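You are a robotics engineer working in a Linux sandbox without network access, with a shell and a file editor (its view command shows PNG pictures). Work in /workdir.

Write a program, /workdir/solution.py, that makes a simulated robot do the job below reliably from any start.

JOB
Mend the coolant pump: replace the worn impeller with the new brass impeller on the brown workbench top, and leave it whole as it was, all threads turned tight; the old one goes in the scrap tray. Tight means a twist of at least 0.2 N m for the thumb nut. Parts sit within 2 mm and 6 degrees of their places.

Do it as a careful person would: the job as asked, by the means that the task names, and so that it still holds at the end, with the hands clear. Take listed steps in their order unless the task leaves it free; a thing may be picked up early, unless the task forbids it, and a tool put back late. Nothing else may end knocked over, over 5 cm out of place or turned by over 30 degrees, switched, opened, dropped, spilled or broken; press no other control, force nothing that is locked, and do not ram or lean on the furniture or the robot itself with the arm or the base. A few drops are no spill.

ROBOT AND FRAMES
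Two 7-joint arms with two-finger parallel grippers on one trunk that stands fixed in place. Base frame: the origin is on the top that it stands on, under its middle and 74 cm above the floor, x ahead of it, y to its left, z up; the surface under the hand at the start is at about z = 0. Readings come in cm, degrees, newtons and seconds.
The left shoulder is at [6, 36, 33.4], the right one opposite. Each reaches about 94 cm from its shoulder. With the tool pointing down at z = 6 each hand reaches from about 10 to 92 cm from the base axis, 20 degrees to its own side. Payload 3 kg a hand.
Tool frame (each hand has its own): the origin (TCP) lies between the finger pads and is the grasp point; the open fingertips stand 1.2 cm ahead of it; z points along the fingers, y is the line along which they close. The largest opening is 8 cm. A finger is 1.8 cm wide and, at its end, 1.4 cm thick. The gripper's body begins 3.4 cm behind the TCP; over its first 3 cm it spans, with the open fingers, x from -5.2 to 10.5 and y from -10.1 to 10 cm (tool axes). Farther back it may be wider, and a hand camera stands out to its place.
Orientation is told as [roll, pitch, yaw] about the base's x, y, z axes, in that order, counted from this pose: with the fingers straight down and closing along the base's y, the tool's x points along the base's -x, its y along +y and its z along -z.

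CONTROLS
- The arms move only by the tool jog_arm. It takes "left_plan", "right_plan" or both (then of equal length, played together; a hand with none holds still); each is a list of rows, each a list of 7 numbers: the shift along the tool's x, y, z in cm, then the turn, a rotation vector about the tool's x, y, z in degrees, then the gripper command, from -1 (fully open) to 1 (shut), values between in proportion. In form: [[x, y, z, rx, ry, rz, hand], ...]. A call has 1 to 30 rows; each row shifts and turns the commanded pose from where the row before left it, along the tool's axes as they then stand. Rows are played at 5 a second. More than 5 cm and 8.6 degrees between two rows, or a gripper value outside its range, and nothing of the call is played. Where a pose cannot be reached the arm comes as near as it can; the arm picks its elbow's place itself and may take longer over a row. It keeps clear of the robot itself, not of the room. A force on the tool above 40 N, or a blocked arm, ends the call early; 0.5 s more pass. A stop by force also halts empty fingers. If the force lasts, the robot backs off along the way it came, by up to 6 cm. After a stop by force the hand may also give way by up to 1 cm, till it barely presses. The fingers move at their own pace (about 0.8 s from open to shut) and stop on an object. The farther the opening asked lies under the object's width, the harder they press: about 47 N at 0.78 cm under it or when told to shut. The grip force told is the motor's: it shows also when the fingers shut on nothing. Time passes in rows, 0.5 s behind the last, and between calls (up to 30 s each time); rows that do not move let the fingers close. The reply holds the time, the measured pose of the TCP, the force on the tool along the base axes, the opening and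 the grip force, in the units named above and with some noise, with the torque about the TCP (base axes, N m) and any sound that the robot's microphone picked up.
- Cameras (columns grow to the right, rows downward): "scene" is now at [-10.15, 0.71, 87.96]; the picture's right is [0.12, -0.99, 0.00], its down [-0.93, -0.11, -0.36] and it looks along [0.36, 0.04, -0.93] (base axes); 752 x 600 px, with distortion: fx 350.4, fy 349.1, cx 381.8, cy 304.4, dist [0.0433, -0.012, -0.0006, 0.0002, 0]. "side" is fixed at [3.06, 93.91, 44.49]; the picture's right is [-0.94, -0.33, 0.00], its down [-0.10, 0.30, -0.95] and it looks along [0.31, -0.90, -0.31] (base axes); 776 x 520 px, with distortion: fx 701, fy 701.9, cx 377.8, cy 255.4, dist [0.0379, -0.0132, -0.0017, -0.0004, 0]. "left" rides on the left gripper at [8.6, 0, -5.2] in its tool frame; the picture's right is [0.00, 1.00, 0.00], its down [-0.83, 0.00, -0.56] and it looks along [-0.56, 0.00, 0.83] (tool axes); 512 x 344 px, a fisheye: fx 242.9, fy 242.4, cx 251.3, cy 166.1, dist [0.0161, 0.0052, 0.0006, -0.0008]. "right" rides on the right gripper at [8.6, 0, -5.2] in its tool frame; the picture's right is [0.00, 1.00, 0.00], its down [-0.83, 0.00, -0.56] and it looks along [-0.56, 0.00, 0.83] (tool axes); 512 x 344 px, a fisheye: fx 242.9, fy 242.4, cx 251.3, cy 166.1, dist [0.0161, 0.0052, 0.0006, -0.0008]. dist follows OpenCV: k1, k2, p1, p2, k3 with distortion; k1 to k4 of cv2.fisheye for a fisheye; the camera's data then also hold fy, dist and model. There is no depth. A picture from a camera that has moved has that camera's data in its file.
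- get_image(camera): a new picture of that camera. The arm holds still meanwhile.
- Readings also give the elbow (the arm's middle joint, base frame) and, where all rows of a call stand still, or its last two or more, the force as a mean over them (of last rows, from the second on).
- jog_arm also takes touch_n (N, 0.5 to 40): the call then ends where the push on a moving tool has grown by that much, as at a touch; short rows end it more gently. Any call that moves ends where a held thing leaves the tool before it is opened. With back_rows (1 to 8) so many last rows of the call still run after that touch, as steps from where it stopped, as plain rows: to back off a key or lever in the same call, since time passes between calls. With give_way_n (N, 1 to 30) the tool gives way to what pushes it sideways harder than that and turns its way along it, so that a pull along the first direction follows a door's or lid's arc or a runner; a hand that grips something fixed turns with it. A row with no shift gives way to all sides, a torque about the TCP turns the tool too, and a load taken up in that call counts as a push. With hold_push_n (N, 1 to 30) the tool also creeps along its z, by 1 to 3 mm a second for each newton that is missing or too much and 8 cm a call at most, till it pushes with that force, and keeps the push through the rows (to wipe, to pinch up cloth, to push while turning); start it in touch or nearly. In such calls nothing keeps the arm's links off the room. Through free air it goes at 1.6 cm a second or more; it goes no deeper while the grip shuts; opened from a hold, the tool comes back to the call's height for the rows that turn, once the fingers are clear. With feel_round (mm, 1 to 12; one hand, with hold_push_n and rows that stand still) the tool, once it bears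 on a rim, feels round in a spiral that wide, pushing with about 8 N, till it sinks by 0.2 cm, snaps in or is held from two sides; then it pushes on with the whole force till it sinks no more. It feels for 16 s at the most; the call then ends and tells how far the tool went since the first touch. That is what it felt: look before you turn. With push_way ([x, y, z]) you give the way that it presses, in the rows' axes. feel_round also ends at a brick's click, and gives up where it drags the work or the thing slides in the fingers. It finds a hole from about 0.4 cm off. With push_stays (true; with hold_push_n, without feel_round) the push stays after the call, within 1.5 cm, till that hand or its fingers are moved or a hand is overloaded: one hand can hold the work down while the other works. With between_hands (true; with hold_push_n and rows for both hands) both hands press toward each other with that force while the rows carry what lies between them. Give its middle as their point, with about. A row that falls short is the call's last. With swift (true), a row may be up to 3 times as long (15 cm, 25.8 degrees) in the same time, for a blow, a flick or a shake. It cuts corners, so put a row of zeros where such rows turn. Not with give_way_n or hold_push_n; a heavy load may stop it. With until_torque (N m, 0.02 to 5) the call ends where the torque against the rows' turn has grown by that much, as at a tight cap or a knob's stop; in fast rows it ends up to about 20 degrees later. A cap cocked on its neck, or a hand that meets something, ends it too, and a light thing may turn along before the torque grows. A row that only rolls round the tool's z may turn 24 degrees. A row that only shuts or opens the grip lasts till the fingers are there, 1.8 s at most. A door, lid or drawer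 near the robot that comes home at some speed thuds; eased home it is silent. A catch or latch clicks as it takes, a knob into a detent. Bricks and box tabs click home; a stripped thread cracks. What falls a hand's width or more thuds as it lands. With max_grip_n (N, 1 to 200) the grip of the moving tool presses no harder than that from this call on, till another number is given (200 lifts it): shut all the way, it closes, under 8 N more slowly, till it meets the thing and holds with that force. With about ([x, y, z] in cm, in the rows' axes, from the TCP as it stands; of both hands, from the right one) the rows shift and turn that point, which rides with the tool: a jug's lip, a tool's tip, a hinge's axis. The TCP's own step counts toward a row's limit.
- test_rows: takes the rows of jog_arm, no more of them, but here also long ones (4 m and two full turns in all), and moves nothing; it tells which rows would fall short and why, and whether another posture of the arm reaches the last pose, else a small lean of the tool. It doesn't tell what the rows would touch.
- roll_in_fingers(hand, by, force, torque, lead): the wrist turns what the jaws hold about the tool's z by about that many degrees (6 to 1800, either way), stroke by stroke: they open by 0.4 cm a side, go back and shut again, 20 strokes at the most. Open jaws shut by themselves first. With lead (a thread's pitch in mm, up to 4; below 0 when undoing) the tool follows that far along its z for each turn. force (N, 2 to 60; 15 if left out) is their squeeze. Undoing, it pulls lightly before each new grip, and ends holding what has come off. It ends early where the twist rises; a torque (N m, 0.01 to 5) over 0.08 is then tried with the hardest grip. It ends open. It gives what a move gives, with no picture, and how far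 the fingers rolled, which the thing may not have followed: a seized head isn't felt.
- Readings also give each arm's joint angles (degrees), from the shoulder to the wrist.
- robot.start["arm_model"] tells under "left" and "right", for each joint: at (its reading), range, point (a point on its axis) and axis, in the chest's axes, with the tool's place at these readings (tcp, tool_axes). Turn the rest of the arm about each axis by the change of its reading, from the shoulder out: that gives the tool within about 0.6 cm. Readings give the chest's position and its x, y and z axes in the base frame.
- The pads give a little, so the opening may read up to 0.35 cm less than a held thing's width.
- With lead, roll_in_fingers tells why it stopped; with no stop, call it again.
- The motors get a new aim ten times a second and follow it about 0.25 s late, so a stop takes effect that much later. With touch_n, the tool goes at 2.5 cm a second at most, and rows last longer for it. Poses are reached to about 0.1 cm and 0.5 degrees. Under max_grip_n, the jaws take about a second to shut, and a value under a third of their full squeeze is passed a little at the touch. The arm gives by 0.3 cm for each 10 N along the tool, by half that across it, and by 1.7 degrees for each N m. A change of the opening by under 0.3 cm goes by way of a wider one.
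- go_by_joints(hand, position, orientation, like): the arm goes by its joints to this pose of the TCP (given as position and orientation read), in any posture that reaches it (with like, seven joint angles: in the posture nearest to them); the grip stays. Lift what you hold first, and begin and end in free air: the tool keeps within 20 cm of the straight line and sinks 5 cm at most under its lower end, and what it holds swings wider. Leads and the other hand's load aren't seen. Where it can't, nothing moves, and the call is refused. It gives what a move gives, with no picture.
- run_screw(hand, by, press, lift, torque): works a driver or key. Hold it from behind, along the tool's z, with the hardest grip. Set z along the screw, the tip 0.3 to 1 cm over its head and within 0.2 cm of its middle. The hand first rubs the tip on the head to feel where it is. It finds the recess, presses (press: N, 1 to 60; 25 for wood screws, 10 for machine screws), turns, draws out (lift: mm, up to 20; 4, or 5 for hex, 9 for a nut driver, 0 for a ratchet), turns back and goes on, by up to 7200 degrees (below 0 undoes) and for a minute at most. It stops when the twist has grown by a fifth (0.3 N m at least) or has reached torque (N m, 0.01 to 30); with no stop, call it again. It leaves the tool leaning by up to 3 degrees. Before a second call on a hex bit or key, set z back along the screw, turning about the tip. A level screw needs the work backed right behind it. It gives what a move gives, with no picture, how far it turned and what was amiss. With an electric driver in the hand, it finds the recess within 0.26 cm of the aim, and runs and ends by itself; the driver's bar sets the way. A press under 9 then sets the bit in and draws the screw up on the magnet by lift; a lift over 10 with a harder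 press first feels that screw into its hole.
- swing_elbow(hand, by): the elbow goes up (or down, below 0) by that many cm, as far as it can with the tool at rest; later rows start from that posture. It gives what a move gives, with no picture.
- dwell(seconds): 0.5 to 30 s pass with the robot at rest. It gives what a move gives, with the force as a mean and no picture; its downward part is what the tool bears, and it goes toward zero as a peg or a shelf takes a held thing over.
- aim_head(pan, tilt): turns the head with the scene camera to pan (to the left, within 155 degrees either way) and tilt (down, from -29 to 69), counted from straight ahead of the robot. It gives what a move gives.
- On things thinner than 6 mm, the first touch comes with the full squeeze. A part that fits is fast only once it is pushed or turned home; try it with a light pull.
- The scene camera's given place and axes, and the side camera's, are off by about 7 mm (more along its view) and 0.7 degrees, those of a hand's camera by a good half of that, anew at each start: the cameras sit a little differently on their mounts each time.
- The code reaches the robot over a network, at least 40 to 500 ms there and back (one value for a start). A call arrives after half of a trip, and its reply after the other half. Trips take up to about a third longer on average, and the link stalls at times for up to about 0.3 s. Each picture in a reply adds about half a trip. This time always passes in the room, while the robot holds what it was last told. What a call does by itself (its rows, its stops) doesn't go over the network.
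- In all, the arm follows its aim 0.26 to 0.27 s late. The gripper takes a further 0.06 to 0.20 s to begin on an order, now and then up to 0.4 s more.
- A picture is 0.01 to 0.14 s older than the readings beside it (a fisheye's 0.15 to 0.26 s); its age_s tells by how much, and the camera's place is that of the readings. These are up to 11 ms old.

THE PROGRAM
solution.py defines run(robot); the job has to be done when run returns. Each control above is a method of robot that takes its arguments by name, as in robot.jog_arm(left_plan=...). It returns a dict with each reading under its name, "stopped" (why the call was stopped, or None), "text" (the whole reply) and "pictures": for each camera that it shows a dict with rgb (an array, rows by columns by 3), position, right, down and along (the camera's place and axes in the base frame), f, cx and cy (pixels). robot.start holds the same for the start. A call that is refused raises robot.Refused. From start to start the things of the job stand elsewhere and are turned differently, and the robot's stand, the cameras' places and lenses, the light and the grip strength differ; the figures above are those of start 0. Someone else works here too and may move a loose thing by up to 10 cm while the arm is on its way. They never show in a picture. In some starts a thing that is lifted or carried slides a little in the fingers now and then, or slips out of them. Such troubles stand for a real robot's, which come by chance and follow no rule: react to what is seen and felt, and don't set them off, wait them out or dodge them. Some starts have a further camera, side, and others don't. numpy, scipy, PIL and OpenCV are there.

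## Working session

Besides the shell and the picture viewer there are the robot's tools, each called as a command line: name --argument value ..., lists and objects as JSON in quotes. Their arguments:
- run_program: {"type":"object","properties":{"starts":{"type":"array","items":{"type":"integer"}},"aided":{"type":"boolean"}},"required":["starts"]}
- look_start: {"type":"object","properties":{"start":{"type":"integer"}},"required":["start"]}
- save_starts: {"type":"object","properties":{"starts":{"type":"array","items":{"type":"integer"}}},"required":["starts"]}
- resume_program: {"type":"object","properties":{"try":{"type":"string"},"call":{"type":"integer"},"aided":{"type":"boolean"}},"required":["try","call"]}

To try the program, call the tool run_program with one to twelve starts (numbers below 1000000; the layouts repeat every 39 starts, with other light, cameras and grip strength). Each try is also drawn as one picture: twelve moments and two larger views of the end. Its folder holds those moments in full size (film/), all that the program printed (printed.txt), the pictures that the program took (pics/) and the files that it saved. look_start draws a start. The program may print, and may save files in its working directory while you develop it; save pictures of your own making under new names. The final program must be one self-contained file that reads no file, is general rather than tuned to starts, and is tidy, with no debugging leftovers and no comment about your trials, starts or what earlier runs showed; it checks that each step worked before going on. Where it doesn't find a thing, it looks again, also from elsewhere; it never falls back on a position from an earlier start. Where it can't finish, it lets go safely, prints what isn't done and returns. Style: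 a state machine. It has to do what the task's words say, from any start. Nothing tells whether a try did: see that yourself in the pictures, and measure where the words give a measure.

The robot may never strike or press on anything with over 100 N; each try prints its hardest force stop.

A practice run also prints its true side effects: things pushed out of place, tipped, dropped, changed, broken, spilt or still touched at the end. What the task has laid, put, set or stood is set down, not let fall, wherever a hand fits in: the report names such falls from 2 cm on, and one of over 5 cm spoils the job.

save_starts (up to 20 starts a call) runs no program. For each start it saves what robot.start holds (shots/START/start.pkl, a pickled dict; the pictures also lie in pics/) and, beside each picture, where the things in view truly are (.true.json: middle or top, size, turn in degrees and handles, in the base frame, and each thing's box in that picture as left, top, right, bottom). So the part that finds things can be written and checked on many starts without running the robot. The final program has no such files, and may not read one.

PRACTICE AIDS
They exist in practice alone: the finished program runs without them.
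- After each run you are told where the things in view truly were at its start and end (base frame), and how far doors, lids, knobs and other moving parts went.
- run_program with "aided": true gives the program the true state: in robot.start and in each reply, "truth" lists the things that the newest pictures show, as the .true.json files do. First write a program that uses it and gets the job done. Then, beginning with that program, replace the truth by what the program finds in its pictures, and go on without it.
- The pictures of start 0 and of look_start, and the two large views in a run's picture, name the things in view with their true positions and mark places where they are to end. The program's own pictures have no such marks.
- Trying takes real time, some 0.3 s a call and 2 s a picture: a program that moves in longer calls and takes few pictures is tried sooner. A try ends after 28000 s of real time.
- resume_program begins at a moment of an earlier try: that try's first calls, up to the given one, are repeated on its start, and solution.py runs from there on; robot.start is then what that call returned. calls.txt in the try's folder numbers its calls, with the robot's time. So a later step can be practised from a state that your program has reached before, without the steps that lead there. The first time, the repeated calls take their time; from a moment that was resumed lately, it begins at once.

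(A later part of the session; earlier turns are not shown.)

View /workdir/my/a.png

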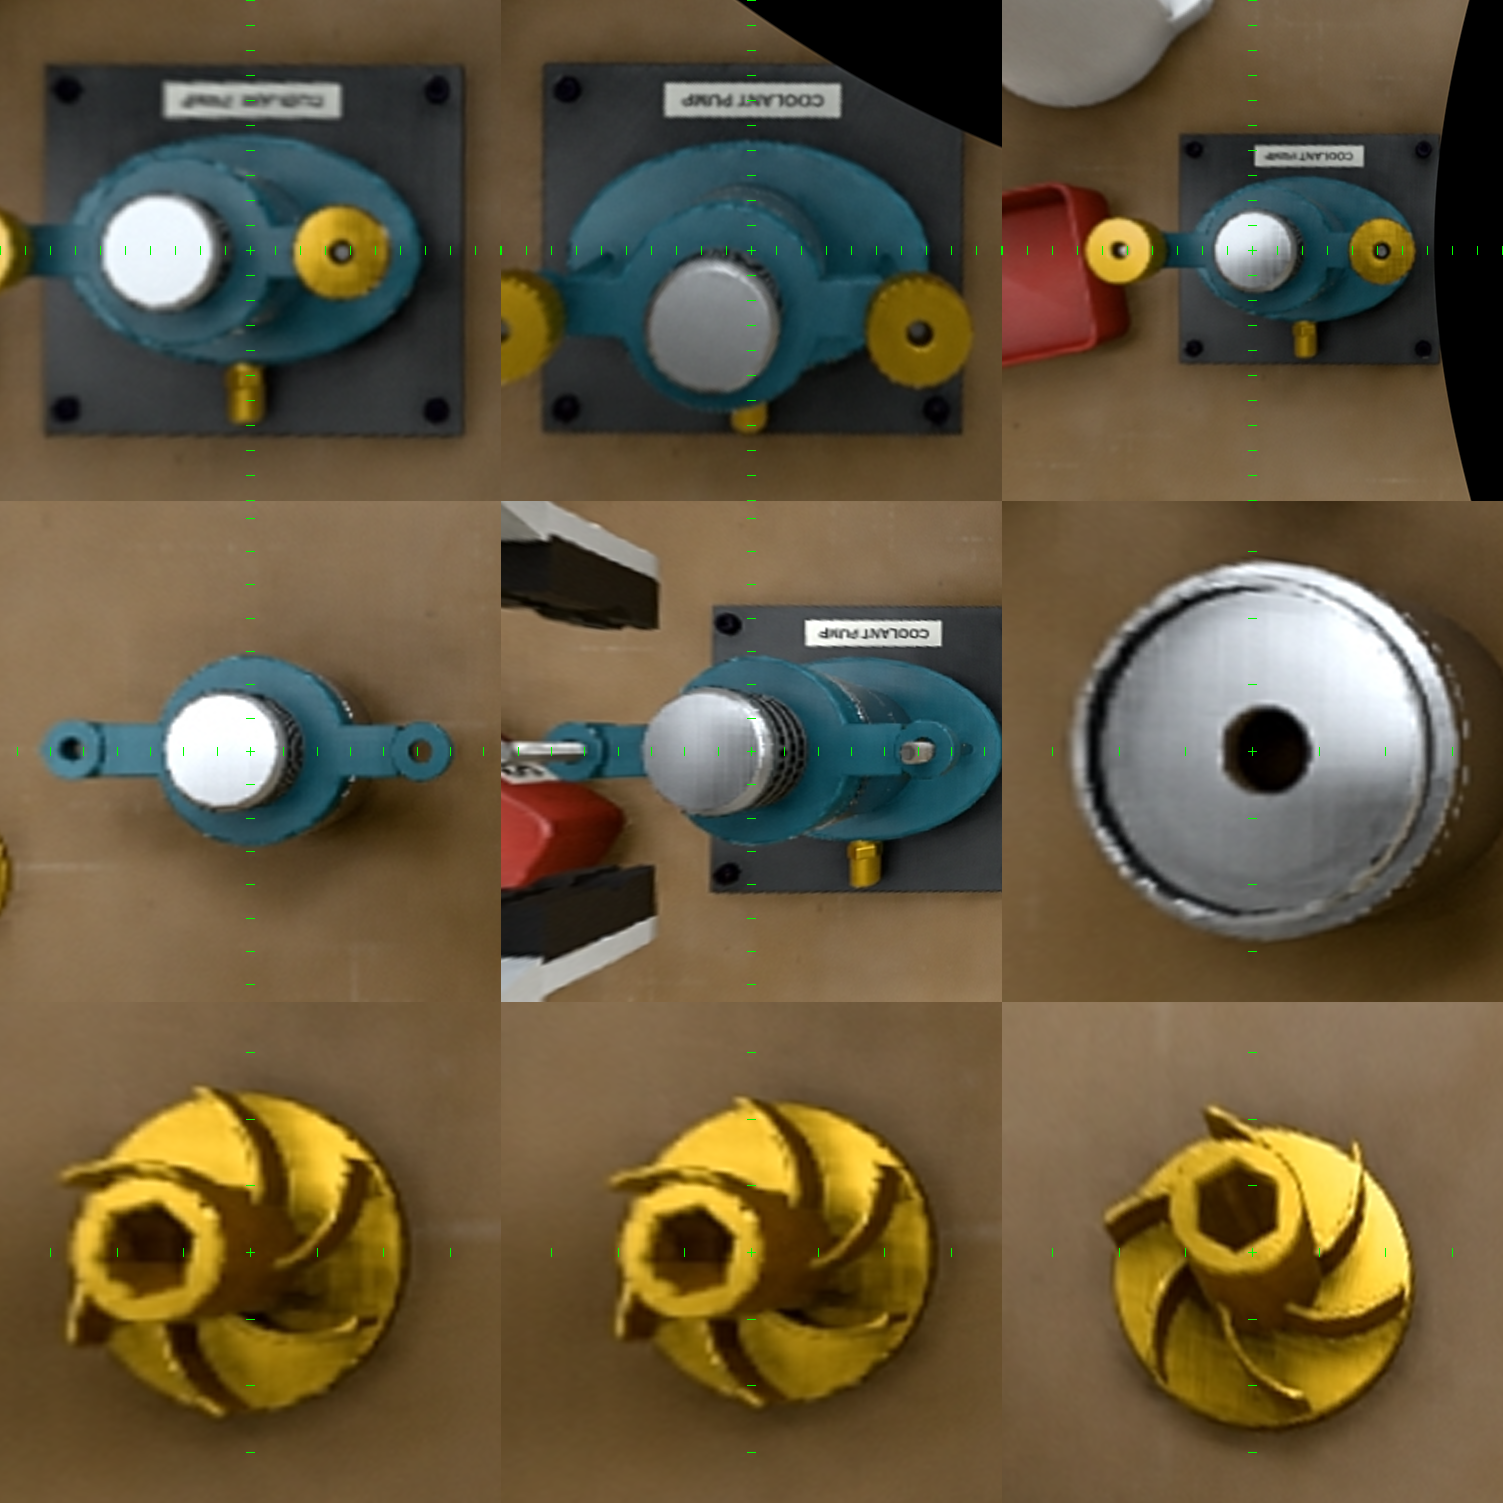

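```bash
cd /workdir; ls; ls dev src my runs; cat src/a_vision.py
```

```text
dev
my
pics
runs
shots
solution.py
src
start0
dev:
__pycache__
kin.py
layouts.py
lib.py
mont.py
t1.py
t2.py
t3.py
t4.py
t5.py

my:
a.png
b.png
mount_10.npy
mount_13.npy
mount_14.npy
mount_29.npy
mount_38.npy
mount_5.npy
mount_7.npy
mount_9.npy

runs:
003_start5
004_start5
005_start5
006_start5
007_start5
008_start5
009_start5
010_start5
011_start5
012_start5
013_start5
014_start5
015_start13
015_start14
015_start38
015_start9
016_start10
016_start13
016_start29
016_start7

src:
a_vision.py
import re
from dataclasses import dataclass

import cv2
import numpy as np
from scipy.optimize import least_squares
from scipy.spatial.transform import Rotation

STUD = 5.2            # from the shaft to either stud
NUT_TOP = 9.5         # top of a tight nut


def heading(degrees):
    """The level unit vector (or vectors) at an angle."""
    angle = np.radians(degrees)
    return np.stack([np.cos(angle), np.sin(angle)], -1)


def bearing(vector):
    return float(np.degrees(np.arctan2(vector[1], vector[0])))


def wrap(angle, period=360.0):
    return (angle + period / 2) % period - period / 2


def at_height(xy, z):
    xy = np.asarray(xy, float)
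    return np.concatenate([xy, np.broadcast_to(z, xy.shape[:-1])[..., None]], -1)


class Grid:
    """Square cells on a level plane; rows run along x, columns along y."""

    def __init__(self, centre, half, cell):
        steps = np.arange(-round(half / cell), round(half / cell) + 1) * cell
        self.cell = cell
        self.xy = np.asarray(centre, float) + np.stack(np.meshgrid(steps, steps, indexing='ij'), -1)

    def read(self, layer, xy):
        index = np.rint((np.asarray(xy) - self.xy[0, 0]) / self.cell).astype(int).clip(0, len(self.xy) - 1)
        return layer[index[..., 0], index[..., 1]]

    def best(self, score):
        index = np.unravel_index(np.argmax(score), score.shape)
        return self.xy[index], float(score[index])

    def kernel(self, reach):
        """The offsets of the cells within reach of a middle one."""
        return Grid((0, 0), reach, self.cell).xy

    def share(self, mask, inner, outer):
        """For each cell, how much of the ring round it is in the mask."""
        distance = np.linalg.norm(self.kernel(outer), axis=-1)
        ring = ((distance >= inner) & (distance <= outer)).astype(np.float32)
        return cv2.filter2D(mask.astype(np.float32), -1, ring / ring.sum(), borderType=cv2.BORDER_CONSTANT)


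COLOURS = {
    'bench': lambda red, blue, light: (abs(red) < 0.1) & (abs(blue) < 0.17) & (abs(light) < 0.6),
    'brass': lambda red, blue, light: (blue < -0.3) & (abs(red) < 0.3),
    'teal': lambda red, blue, light: (red < -0.42) & (blue > 0.15),
    'red': lambda red, blue, light: (red > 0.28) & (blue > -0.15),
    'steel': lambda red, blue, light: (red > -0.5) & (red < -0.08) & (blue > 0.17),
    'black': lambda red, blue, light: (red > -0.45) & (red < -0.08) & (blue > 0.15) & (light < -0.1),
    'dark': lambda red, blue, light: light < -0.35,
}


class View:
    """A picture and its camera. Colours are logarithms, counted from the bench top's brown."""

    def __init__(self, picture, mount=(0,) * 6):
        self.picture = picture
        self.remount(mount)
        log = np.log(cv2.GaussianBlur(picture['rgb'].astype(np.float32), (0, 0), 0.6) + 6)
        self.colour = np.stack([log[..., 0] - log[..., 1], log[..., 2] - log[..., 1], log[..., 1]], -1)
        seen = self.sample(at_height(Grid((25, 0), 30, 0.5).xy, 0)) if picture['model'] != 'fisheye' else self.colour
        brown = seen[(seen[..., 0] > 0.1) & (seen[..., 0] < 0.5) & (seen[..., 1] < -0.18) & (seen[..., 1] > -0.75)]
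        self.colour -= np.median(brown, 0) if len(brown) > 500 else np.float32([0.23, -0.36, 4.5])

    def remount(self, mount):
        """Correct the camera's given place by a shift and a rotation vector in its own axes."""
        axes = np.array([self.picture[name] for name in ('right', 'down', 'along')], float).T
        self.origin = np.array(self.picture['position']) + axes @ mount[:3]
        self.axes = axes @ Rotation.from_rotvec(mount[3:]).as_matrix()

    def project(self, points):
        x, y, z = np.moveaxis((points - self.origin) @ self.axes, -1, 0)
        k = self.picture['dist']
        if self.picture['model'] == 'fisheye':
            across = np.hypot(x, y) + 1e-9
            angle = np.arctan2(across, z)
            scale = angle * np.polyval([*k[::-1], 1], angle ** 2) / across
            u, v = x * scale, y * scale
        else:
            x, y = (np.clip(side / np.maximum(z, 1e-3), -1.6, 1.6) for side in (x, y))
            square = x * x + y * y
            scale = np.polyval([k[4], k[1], k[0], 1], square)
            u = x * scale + 2 * k[2] * x * y + k[3] * (square + 2 * x * x)
            v = y * scale + 2 * k[3] * x * y + k[2] * (square + 2 * y * y)
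        return np.stack([self.picture['f'] * u + self.picture['cx'], self.picture['fy'] * v + self.picture['cy']], -1)

    def sample(self, points):
        """The colours seen at a table of points; black outside the picture."""
        pixels = self.project(points).astype(np.float32)
        return cv2.remap(self.colour, pixels, None, cv2.INTER_LINEAR, borderValue=(-0.2, 0.3, -2.7))

    def shows(self, name, xy, z):
        return COLOURS[name](*np.moveaxis(self.sample(at_height(xy, z)), -1, 0))

    def circles(self, grid, radius, z):
        """For each cell, how well an edge runs round it at this radius and height (up to 1)."""
        patch = cv2.GaussianBlur(self.sample(at_height(grid.xy, z)), (0, 0), 0.8)
        dx, dy = np.gradient(patch, grid.cell, axis=(0, 1))
        xx, xy, yy = (dx * dx).sum(-1), (dx * dy).sum(-1), (dy * dy).sum(-1)
        weight = 1 / (xx + yy + 0.4)
        offsets = grid.kernel(radius + 3 * grid.cell)
        ring = np.exp(-0.5 * ((np.linalg.norm(offsets, axis=-1) - radius) / grid.cell) ** 2)
        turn = 2 * np.arctan2(offsets[..., 1], offsets[..., 0])
        return sum(cv2.filter2D(field * weight, -1, (ring * wave / ring.sum()).astype(np.float32))
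                   for field, wave in ((xx - yy, np.cos(turn)), (2 * xy, np.sin(turn))))

    def fit_circle(self, xy, radius, top, depth=0.0):
        """Fit the outline of an upright cylinder near xy: its middle, and the share of the outline found."""
        ways = heading(np.arange(0, 360, 5))
        for reach in (0.3, 0.16, 0.12):
            rim = xy + radius * ways
            faces_camera = ((self.origin[:2] - rim) * ways).sum(-1) > 0
            steps = np.linspace(-reach, reach, 33)
            lines = at_height(rim[:, None] + steps[:, None] * ways[:, None], (top - depth * faces_camera)[:, None])
            edge = np.linalg.norm(np.gradient(self.sample(lines), steps, axis=1), axis=-1)
            edge = cv2.GaussianBlur(edge, (7, 1), 0)
            offset = steps[np.argmax(edge, 1)]
            strength = np.minimum(edge.max(1) / 2.0, 1) * (abs(offset) < reach)
            model = np.c_[ways, np.ones(len(ways))]
            weight = strength
            for scale in (0.12, 0.08, 0.05, 0.04, 0.04):
                shift = np.linalg.solve((model.T * weight) @ model + np.diag([0.1, 0.1, 3]), (model.T * weight) @ offset)
                misfit = offset - model @ shift
                weight = strength / (1 + (misfit / scale) ** 2) ** 2
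            xy = xy + shift[:2]
        self.debug = shift[2]
        return xy, float(np.mean((abs(misfit) < 0.06) & (strength > 0.3)))
```

```bash
cd /workdir; cat dev/lib.py; echo ------; cat dev/t4.py; echo ------; cat dev/t5.py; echo -----; cat dev/layouts.py; echo ----; cat dev/mont.py; echo; echo ----; cat dev/kin.py
```

```text
import numpy as np, pickle, time, os
from scipy.spatial.transform import Rotation as Rot
np.set_printoptions(precision=2,suppress=True,linewidth=200)
R0=np.diag([-1.,1,-1])
def ori(roll=0,pitch=0,yaw=0): return Rot.from_euler('xyz',[roll,pitch,yaw],degrees=True).as_matrix()@R0
def gapcmd(g): return float(np.clip(1-g/4,-1,1))
class Arm:
    def __init__(s,robot,hand,grip=-1):
        s.robot=robot; s.hand=hand; s.r=robot.start; s.grip=grip; s.n=0; s.sync()
    def sync(s): s.cp=s.p; s.cR=s.R; s.n=0
    @property
    def p(s): return np.array(s.r[s.hand+'_position'])
    @property
    def R(s): return ori(*s.r[s.hand+'_orientation'])
    def g(s,k): return s.r.get(s.hand+'_'+k)
    def show(s,tag=''):
        print(tag,'| t',s.r['t'],'p',s.p,'o',s.g('orientation'),'F',s.g('mean force') or s.g('ft_force'),'T',s.g('wrist_torque'),'gap',s.g('finger_gap'),s.g('finger_force'),'q7',s.g('joint angles')[6],'STOP '+s.r['stopped'][:90] if s.r['stopped'] else '')
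    def rows(s,p,R,step=3,rstep=8,grip=None):
        p0,Ra=s.cp,s.cR
        rv=Rot.from_matrix(Ra.T@R).as_rotvec()
        n=int(max(1,np.ceil(np.linalg.norm(p-p0)/step),np.ceil(np.degrees(np.linalg.norm(rv))/rstep)))
        out=[]
        for i in range(n):
            Ri=Ra@Rot.from_rotvec(rv*i/n).as_matrix()
            out.append([*(Ri.T@(p-p0)/n),*np.degrees(rv/n),s.grip])
        return [[float(v) for v in r] for r in out]
    def jog(s,rows,**kw):
        p0=s.cp.copy()
        s.r=s.robot.jog_arm(**{s.hand+'_plan':rows},**kw)
        for r in rows:
            s.cp=s.cp+s.cR@np.array(r[:3]); s.cR=s.cR@Rot.from_rotvec(r[3:6],degrees=True).as_matrix()
        if s.r['stopped'] or 'hold_push_n' in kw or 'give_way_n' in kw:
            d=s.cp-p0
            if 'touch_n' in kw and np.linalg.norm(d)>1e-3 and not any(any(r[3:6]) and np.linalg.norm(r[3:6])>0.3 for r in rows):
                d/=np.linalg.norm(d); s.cp=p0+d*(d@(s.p-p0))
            else: s.sync()
        elif np.linalg.norm(s.cp-s.p)>0.6:
            print('SHORT',s.cp,s.p,[l for l in s.r['text'].split('\n') if not l.startswith(('left_','right_','chest','head'))]); s.sync()
        elif np.linalg.norm(s.g('mean force') or s.g('ft_force'))<3 and any(any(r[:3]) for r in rows) and np.linalg.norm(s.cp-p0)>1:
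            s.n+=1; k=max(1/(s.n+1),0.15)
            s.cp=s.cp+k*(s.p-s.cp); s.cR=Rot.from_rotvec(k*Rot.from_matrix(s.R@s.cR.T).as_rotvec()).as_matrix()@s.cR
        return s.r
    def settle(s,p,yaw=None,tol=0.05,n=6):
        p=np.array(p,float); R=ori(0,0,yaw) if yaw is not None else s.cR
        for i in range(n):
            e=p-s.p
            if np.linalg.norm(e[:2])<tol: break
            e[2]=0
            s.jog(s.rows(s.cp+0.7*e,R))
        s.show('settle %d'%i)
    def move(s,p,yaw=None,R=None,step=3,tag='move',still=0,**kw):
        p=np.array(p,float)
        if R is None: R=ori(0,0,yaw) if yaw is not None else s.cR
        rows=s.rows(p,R,step)+[[0,0,0,0,0,0,s.grip]]*still
        for i in range(0,len(rows),30):
            s.jog(rows[i:i+30],**kw)
            if s.r['stopped']: break
        s.show(f'{tag} -> {p}')
    def setgap(s,g,**kw):
        s.grip=gapcmd(g); s.jog([[0,0,0,0,0,0,s.grip]],**kw); s.show('grip %.1f'%g)
    def look(s,name,cam=None):
        r=s.robot.get_image(camera=cam or s.hand)
        d=dict(r); d['state']={k:v for k,v in s.r.items() if k!='pictures'}; pickle.dump(d,open(name+'.pkl','wb')); s.truth=r.get('truth')
        return r
    def tr(s,*names):
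        print('   truth',[(t['name'],t.get('centre'),t.get('size'),t['yaw'],t.get('tilt')) for t in s.truth if any(n in t['name'] for n in names)])
    def call(s,fn,**kw):
        s.r=getattr(s.robot,fn)(**kw); s.sync(); s.show(fn); print(s.r['text'].split('head pan')[1]); return s.r
def polar(a,p,yaw,pitch=0,step=4):
    b=np.array([6,36 if a.hand=='left' else -36.]); p=np.array(p,float)
    def pol(q): d=q[:2]-b; return np.array([np.hypot(*d),np.degrees(np.arctan2(d[1],d[0])),q[2]])
    A=np.r_[pol(a.cp),a.yaw,a.pitch]; B=np.r_[pol(p),yaw,pitch]
    n=int(max(1,np.ceil(np.linalg.norm([B[0]-A[0],np.radians(B[1]-A[1])*max(A[0],B[0]),B[2]-A[2]])/step),np.ceil(np.hypot(*(B-A)[3:])/(2*step))))
    rows=[];P,R=a.cp,a.cR
    for i in range(1,n+1):
        c=A+(B-A)*i/n; Q=np.r_[b+c[0]*np.array([np.cos(np.radians(c[1])),np.sin(np.radians(c[1]))]),c[2]]; S=ori(0,c[4],c[3])
        rows.append([float(v) for v in [*(R.T@(Q-P)),*Rot.from_matrix(R.T@S).as_rotvec(degrees=True),a.grip]]); P,R=Q,S
    return rows
def go(a,p,yaw,pitch=0,**kw):
    rows=polar(a,p,yaw,pitch)+[[0,0,0,0,0,0,a.grip]]
    for i in range(0,len(rows),30):
        a.r=a.robot.jog_arm(**{a.hand+'_plan':rows[i:i+30]},**kw)
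    a.cp=np.array(p,float); a.cR=ori(0,pitch,yaw); a.yaw=yaw; a.pitch=pitch
    a.show(f'go {np.round(p,2)} {yaw:.0f}')
    if np.linalg.norm(a.p-a.cp)>.6: print('   SHORT',[l for l in a.r['text'].split('\n') if not l.startswith(('left_','right_','chest','head'))],list(a.r)); joints(a,False)
def joints(a,canon=True):
    q=list(a.g('joint angles')); s=1 if a.hand=='right' else -1; d=a.cp[:2]-[6,-36*s]; az=np.degrees(np.arctan2(d[1],d[0]))
    if canon: q[0]=s*az; q[2]=q[4]=0; q[6]=s*(az-a.yaw)
    t=a.r['t']; a.r=a.robot.go_by_joints(hand=a.hand,position=list(map(float,a.cp)),orientation=[0,a.pitch,(a.yaw+180)%360-180],like=list(map(float,q)))
    a.show(f'joints dt {a.r["t"]-t:.1f}'); print('      elbow',a.g('elbow'),a.g('joint angles'))
def short(t):
    import re
    s=t.get('left hand would fall short') or t.get('right hand would fall short')
    return re.sub(r'^row [0-9, ]*','',s).replace('no clear posture reaches the last pose from here','NCP').replace('the arm would meet','')[:150] if s else 'ok'
------
import pickle,sys,glob
sys.path[:0]=['dev','src']; from mont import mont; from a_vision import *
np.set_printoptions(precision=3,suppress=True,linewidth=200)
def load(f):
    d=pickle.load(open(f,'rb')); return list(d['pictures'].values())[0],d.get('truth')
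def flat(v,c,z,half,cell):
    uv=v.project(at_height(Grid(c,half,cell).xy,z)).astype(np.float32); return cv2.remap(v.picture['rgb'][:,:,::-1],uv,None,cv2.INTER_CUBIC)
if __name__=='__main__':
  ims=[]
  for run in ['003_start5','015_start9','015_start14','015_start38','016_start13','016_start29','016_start10','016_start7']:
    obs=[]
    for f in sorted(glob.glob(f'runs/{run}/p*.pkl')):
        pic,T=load(f); v=View(pic); N=[np.array(t['centre'][:2]) for t in T if t['name']=='thumb nut']
        C=[t for t in T if t['name']=='suction cover'][0]
        for sgn in (-1,1):
            n=np.array(C['centre'][:2])+sgn*5.2*heading(C['yaw'])
            g=Grid(n,3,0.1); c,s=g.best(v.circles(g,1.32,9.4)*(g.share(v.shows('brass',g.xy,9.4),0,1.3)>.15)); c2,q=v.fit_circle(c,1.32,9.45,0.75)
            obs.append((v,sgn,v.project(at_height(c2,9.45)),q,s,v.debug))
            if run in('015_start9','016_start29','016_start7','015_start38') and len(obs)<=8:
                im=flat(v,c2,9.45,2,0.025); cv2.circle(im,(80,80),int(1.32/.025),(0,0,255),1); ims.append(im)
    def res(x):
        out=[]
        for v,sgn,uv,*_ in obs:
            v.remount(x[3:]); out+=list((v.project(at_height(x[:2]+sgn*5.2*heading(x[2]),9.45))-uv)/0.3)
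        return np.r_[out,x[3:6]/0.3,x[6:]/0.006]
    r=least_squares(res,np.r_[C['centre'][:2],C['yaw'],np.zeros(6)],loss='soft_l1')
    print(run,'pump',r.x[:3],C['centre'],'mount',r.x[3:6],np.degrees(r.x[6:]),'rms px',round(np.std(res(r.x)[:-6])*.3,2)); print('   q',np.round([o[3] for o in obs],2),'s',np.round([o[4] for o in obs],2),'dr',np.round([o[5] for o in obs],2))
    np.save(f'my/mount_{run.split("start")[1]}.npy',r.x[3:])
  cv2.imwrite('my/a.png',mont(ims,8))
------
import sys; sys.path[:0]=['dev','src']; from t4 import *
ims=[]
def show(f,mount,name,z,half,cell,k=0,near=None):
    pic,T=load(f); v=View(pic,np.load(f'my/mount_{mount}.npy')); L=[t for t in T if t['name']==name]
    t=L[k] if near is None else min(L,key=lambda t:np.linalg.norm(np.array(t['centre'])-near)); print(f,t['centre'],t['yaw'],t['tilt'],t['foot_top_z'],v.origin)
    im=flat(v,t['centre'][:2],z,half,cell); n=im.shape[0]//2
    for i in range(-int(half),int(half)+1):
        p=int(round(n+i/cell)); cv2.line(im,(p,n-4),(p,n+4),(0,255,0)); cv2.line(im,(n-4,p),(n+4,p),(0,255,0))
    ims.append(im)
show('runs/016_start13/p0.pkl',13,'suction cover',0.6,10,0.04)
show('runs/016_start13/p1.pkl',13,'suction cover',0.6,10,0.04)
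show('runs/016_start13/p2.pkl',13,'suction cover',9.2,10,0.04)
show('runs/007_start5/c5.pkl',5,'suction cover',3.5,7.5,0.03)
show('runs/007_start5/c1.pkl',5,'suction cover',7.9,7.5,0.03)
show('runs/008_start5/e9.pkl',5,'stage chamber',2.5,3.75,0.015,near=[40,10,1.3])
show('runs/003_start5/imp0.pkl',5,'brass impeller',0.15,3.75,0.015)
show('runs/003_start5/imp0.pkl',5,'brass impeller',0.8,3.75,0.015)
show('runs/013_start5/k5.pkl',5,'brass impeller',0.8,3.75,0.015,near=[30,0,1]) if 0 else show('runs/008_start5/e9.pkl',5,'brass impeller',0.8,3.75,0.015,near=[40,10,1.3])
cv2.imwrite('my/a.png',mont(ims,3))
-----
import json,glob,numpy as np
def things(s):
    T={}
    for f in glob.glob(f'/workdir/shots/{s}/pics/*.true.json'):
        for t in json.load(open(f))['things']:
            T[(t['name'],tuple(t.get('centre',t.get('top'))))]=t
    return list(T.values())
if __name__=='__main__':
  for s in range(39):
    T=things(s); g=lambda n:[t for t in T if t['name']==n]
    c=g('suction cover'); 
    if not c: print(s,'no cover',[t['name'] for t in T]); continue
    c=c[0]; P=np.array(c['centre'][:2]); u=np.array([np.cos(np.radians(c['yaw'])),np.sin(np.radians(c['yaw']))])
    L=g('pump leaflet')[0]; lu=np.array([np.cos(np.radians(L['yaw'])),np.sin(np.radians(L['yaw']))]); ln=np.array([-lu[1],lu[0]])
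    def d(p):
        q=p-L['centre'][:2]; return np.hypot(max(abs(q@lu)-21,0),max(abs(q@ln)-9.65,0))
    tr=g('scrap tray'); im=[t for t in g('brass impeller') if t['centre'][2]<2]
    o=f"{s:2d} P{P} y{c['yaw']:.0f} ch{len(g('stage chamber'))} leaf nut {min(d(P+5.2*u),d(P-5.2*u)):.1f} ctr {d(P):.1f}"
    if tr: t=np.array(tr[0]['centre'][:2]); o+=f" tray {t} L{np.hypot(*(t-[6,36])):.0f} R{np.hypot(*(t-[6,-36])):.0f} leaf{d(t):.0f}"
    if im: t=np.array(im[0]['centre'][:2]); o+=f" imp {t} L{np.hypot(*(t-[6,36])):.0f} R{np.hypot(*(t-[6,-36])):.0f} P{np.hypot(*(t-P)):.0f} post{np.hypot(*t):.0f} leaf{d(t):.0f}"
    print(o)
----
import sys,pickle,cv2,numpy as np
def load(f):
    if f.endswith('.pkl'):
        d=pickle.load(open(f,'rb')); p=list(d['pictures'].values())[0]; return p['rgb'][:,:,::-1].copy()
    return cv2.imread(f)
def mont(ims,cols):
    h=max(i.shape[0] for i in ims); w=max(i.shape[1] for i in ims)
    rows=(len(ims)+cols-1)//cols; M=np.zeros((rows*h,cols*w,3),np.uint8)
    for k,i in enumerate(ims): M[k//cols*h:k//cols*h+i.shape[0],k%cols*w:k%cols*w+i.shape[1]]=i if i.ndim==3 else i[...,None]
    return M
if __name__=='__main__':
    out,cols,sc=sys.argv[1],int(sys.argv[2]),float(sys.argv[3]); fs=sys.argv[4:]; crop=None
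    if ',' in fs[0]: crop=[int(v) for v in fs[0].split(',')]; fs=fs[1:]
    ims=[]
    for f in fs:
        i=load(f)
        if crop: i=i[crop[1]:crop[3],crop[0]:crop[2]]
        i=cv2.resize(i,None,fx=sc,fy=sc,interpolation=cv2.INTER_CUBIC)
        cv2.putText(i,f.split('/')[-1],(4,14),0,0.5,(0,255,0),1); ims.append(i)
    cv2.imwrite(out,mont(ims,cols))

----
import numpy as np, pickle
from scipy.spatial.transform import Rotation as Rot
from scipy.optimize import least_squares
R0=np.diag([-1.,1,-1])
class Kin:
    def __init__(s,start,hand):
        m=start['arm_model'][hand]
        s.at=np.array(m['at']); s.rng=np.array(m['range'])
        s.pt=np.array(m['point'])+[0,0,33.4]; s.ax=np.array(m['axis']); s.ax/=np.linalg.norm(s.ax,axis=1)[:,None]
        s.tcp=np.array(m['tcp'])+[0,0,33.4]; s.R=np.array(m['tool_axes']).T
    def fk(s,q):
        R=np.eye(3); t=np.zeros(3); pts=[]
        for i in range(7):
            pts.append(R@s.pt[i]+t)
            Ri=Rot.from_rotvec(s.ax[i]*np.radians(q[i]-s.at[i])).as_matrix()
            t=t+R@(s.pt[i]-Ri@s.pt[i]); R=R@Ri
        return R@s.tcp+t,R@s.R,np.array(pts)
    def ik(s,p,R,q0,w=0.002):
        def f(q):
            a,b,_=s.fk(q)
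            return np.r_[a-p,30*Rot.from_matrix(b@R.T).as_rotvec(),w*(q-q0)]
        r=least_squares(f,np.clip(q0,s.rng[:,0]+1,s.rng[:,1]-1),bounds=(s.rng[:,0],s.rng[:,1]))
        return r.x,np.linalg.norm(r.fun[:6])
if __name__=='__main__':
    np.set_printoptions(precision=1,suppress=True)
    st=pickle.load(open('shots/0/start.pkl','rb'))
    k=Kin(st,'right')
    for z in (1,8,15,22):
      for r in (14,16,18,20,22,25,30,70,75,80,83):
        q,e=k.ik(np.array([6+r,-36,z]),R0,np.array([0,0,0,130,0,50,0.]))
        print(z,r,q,round(e,2))
```

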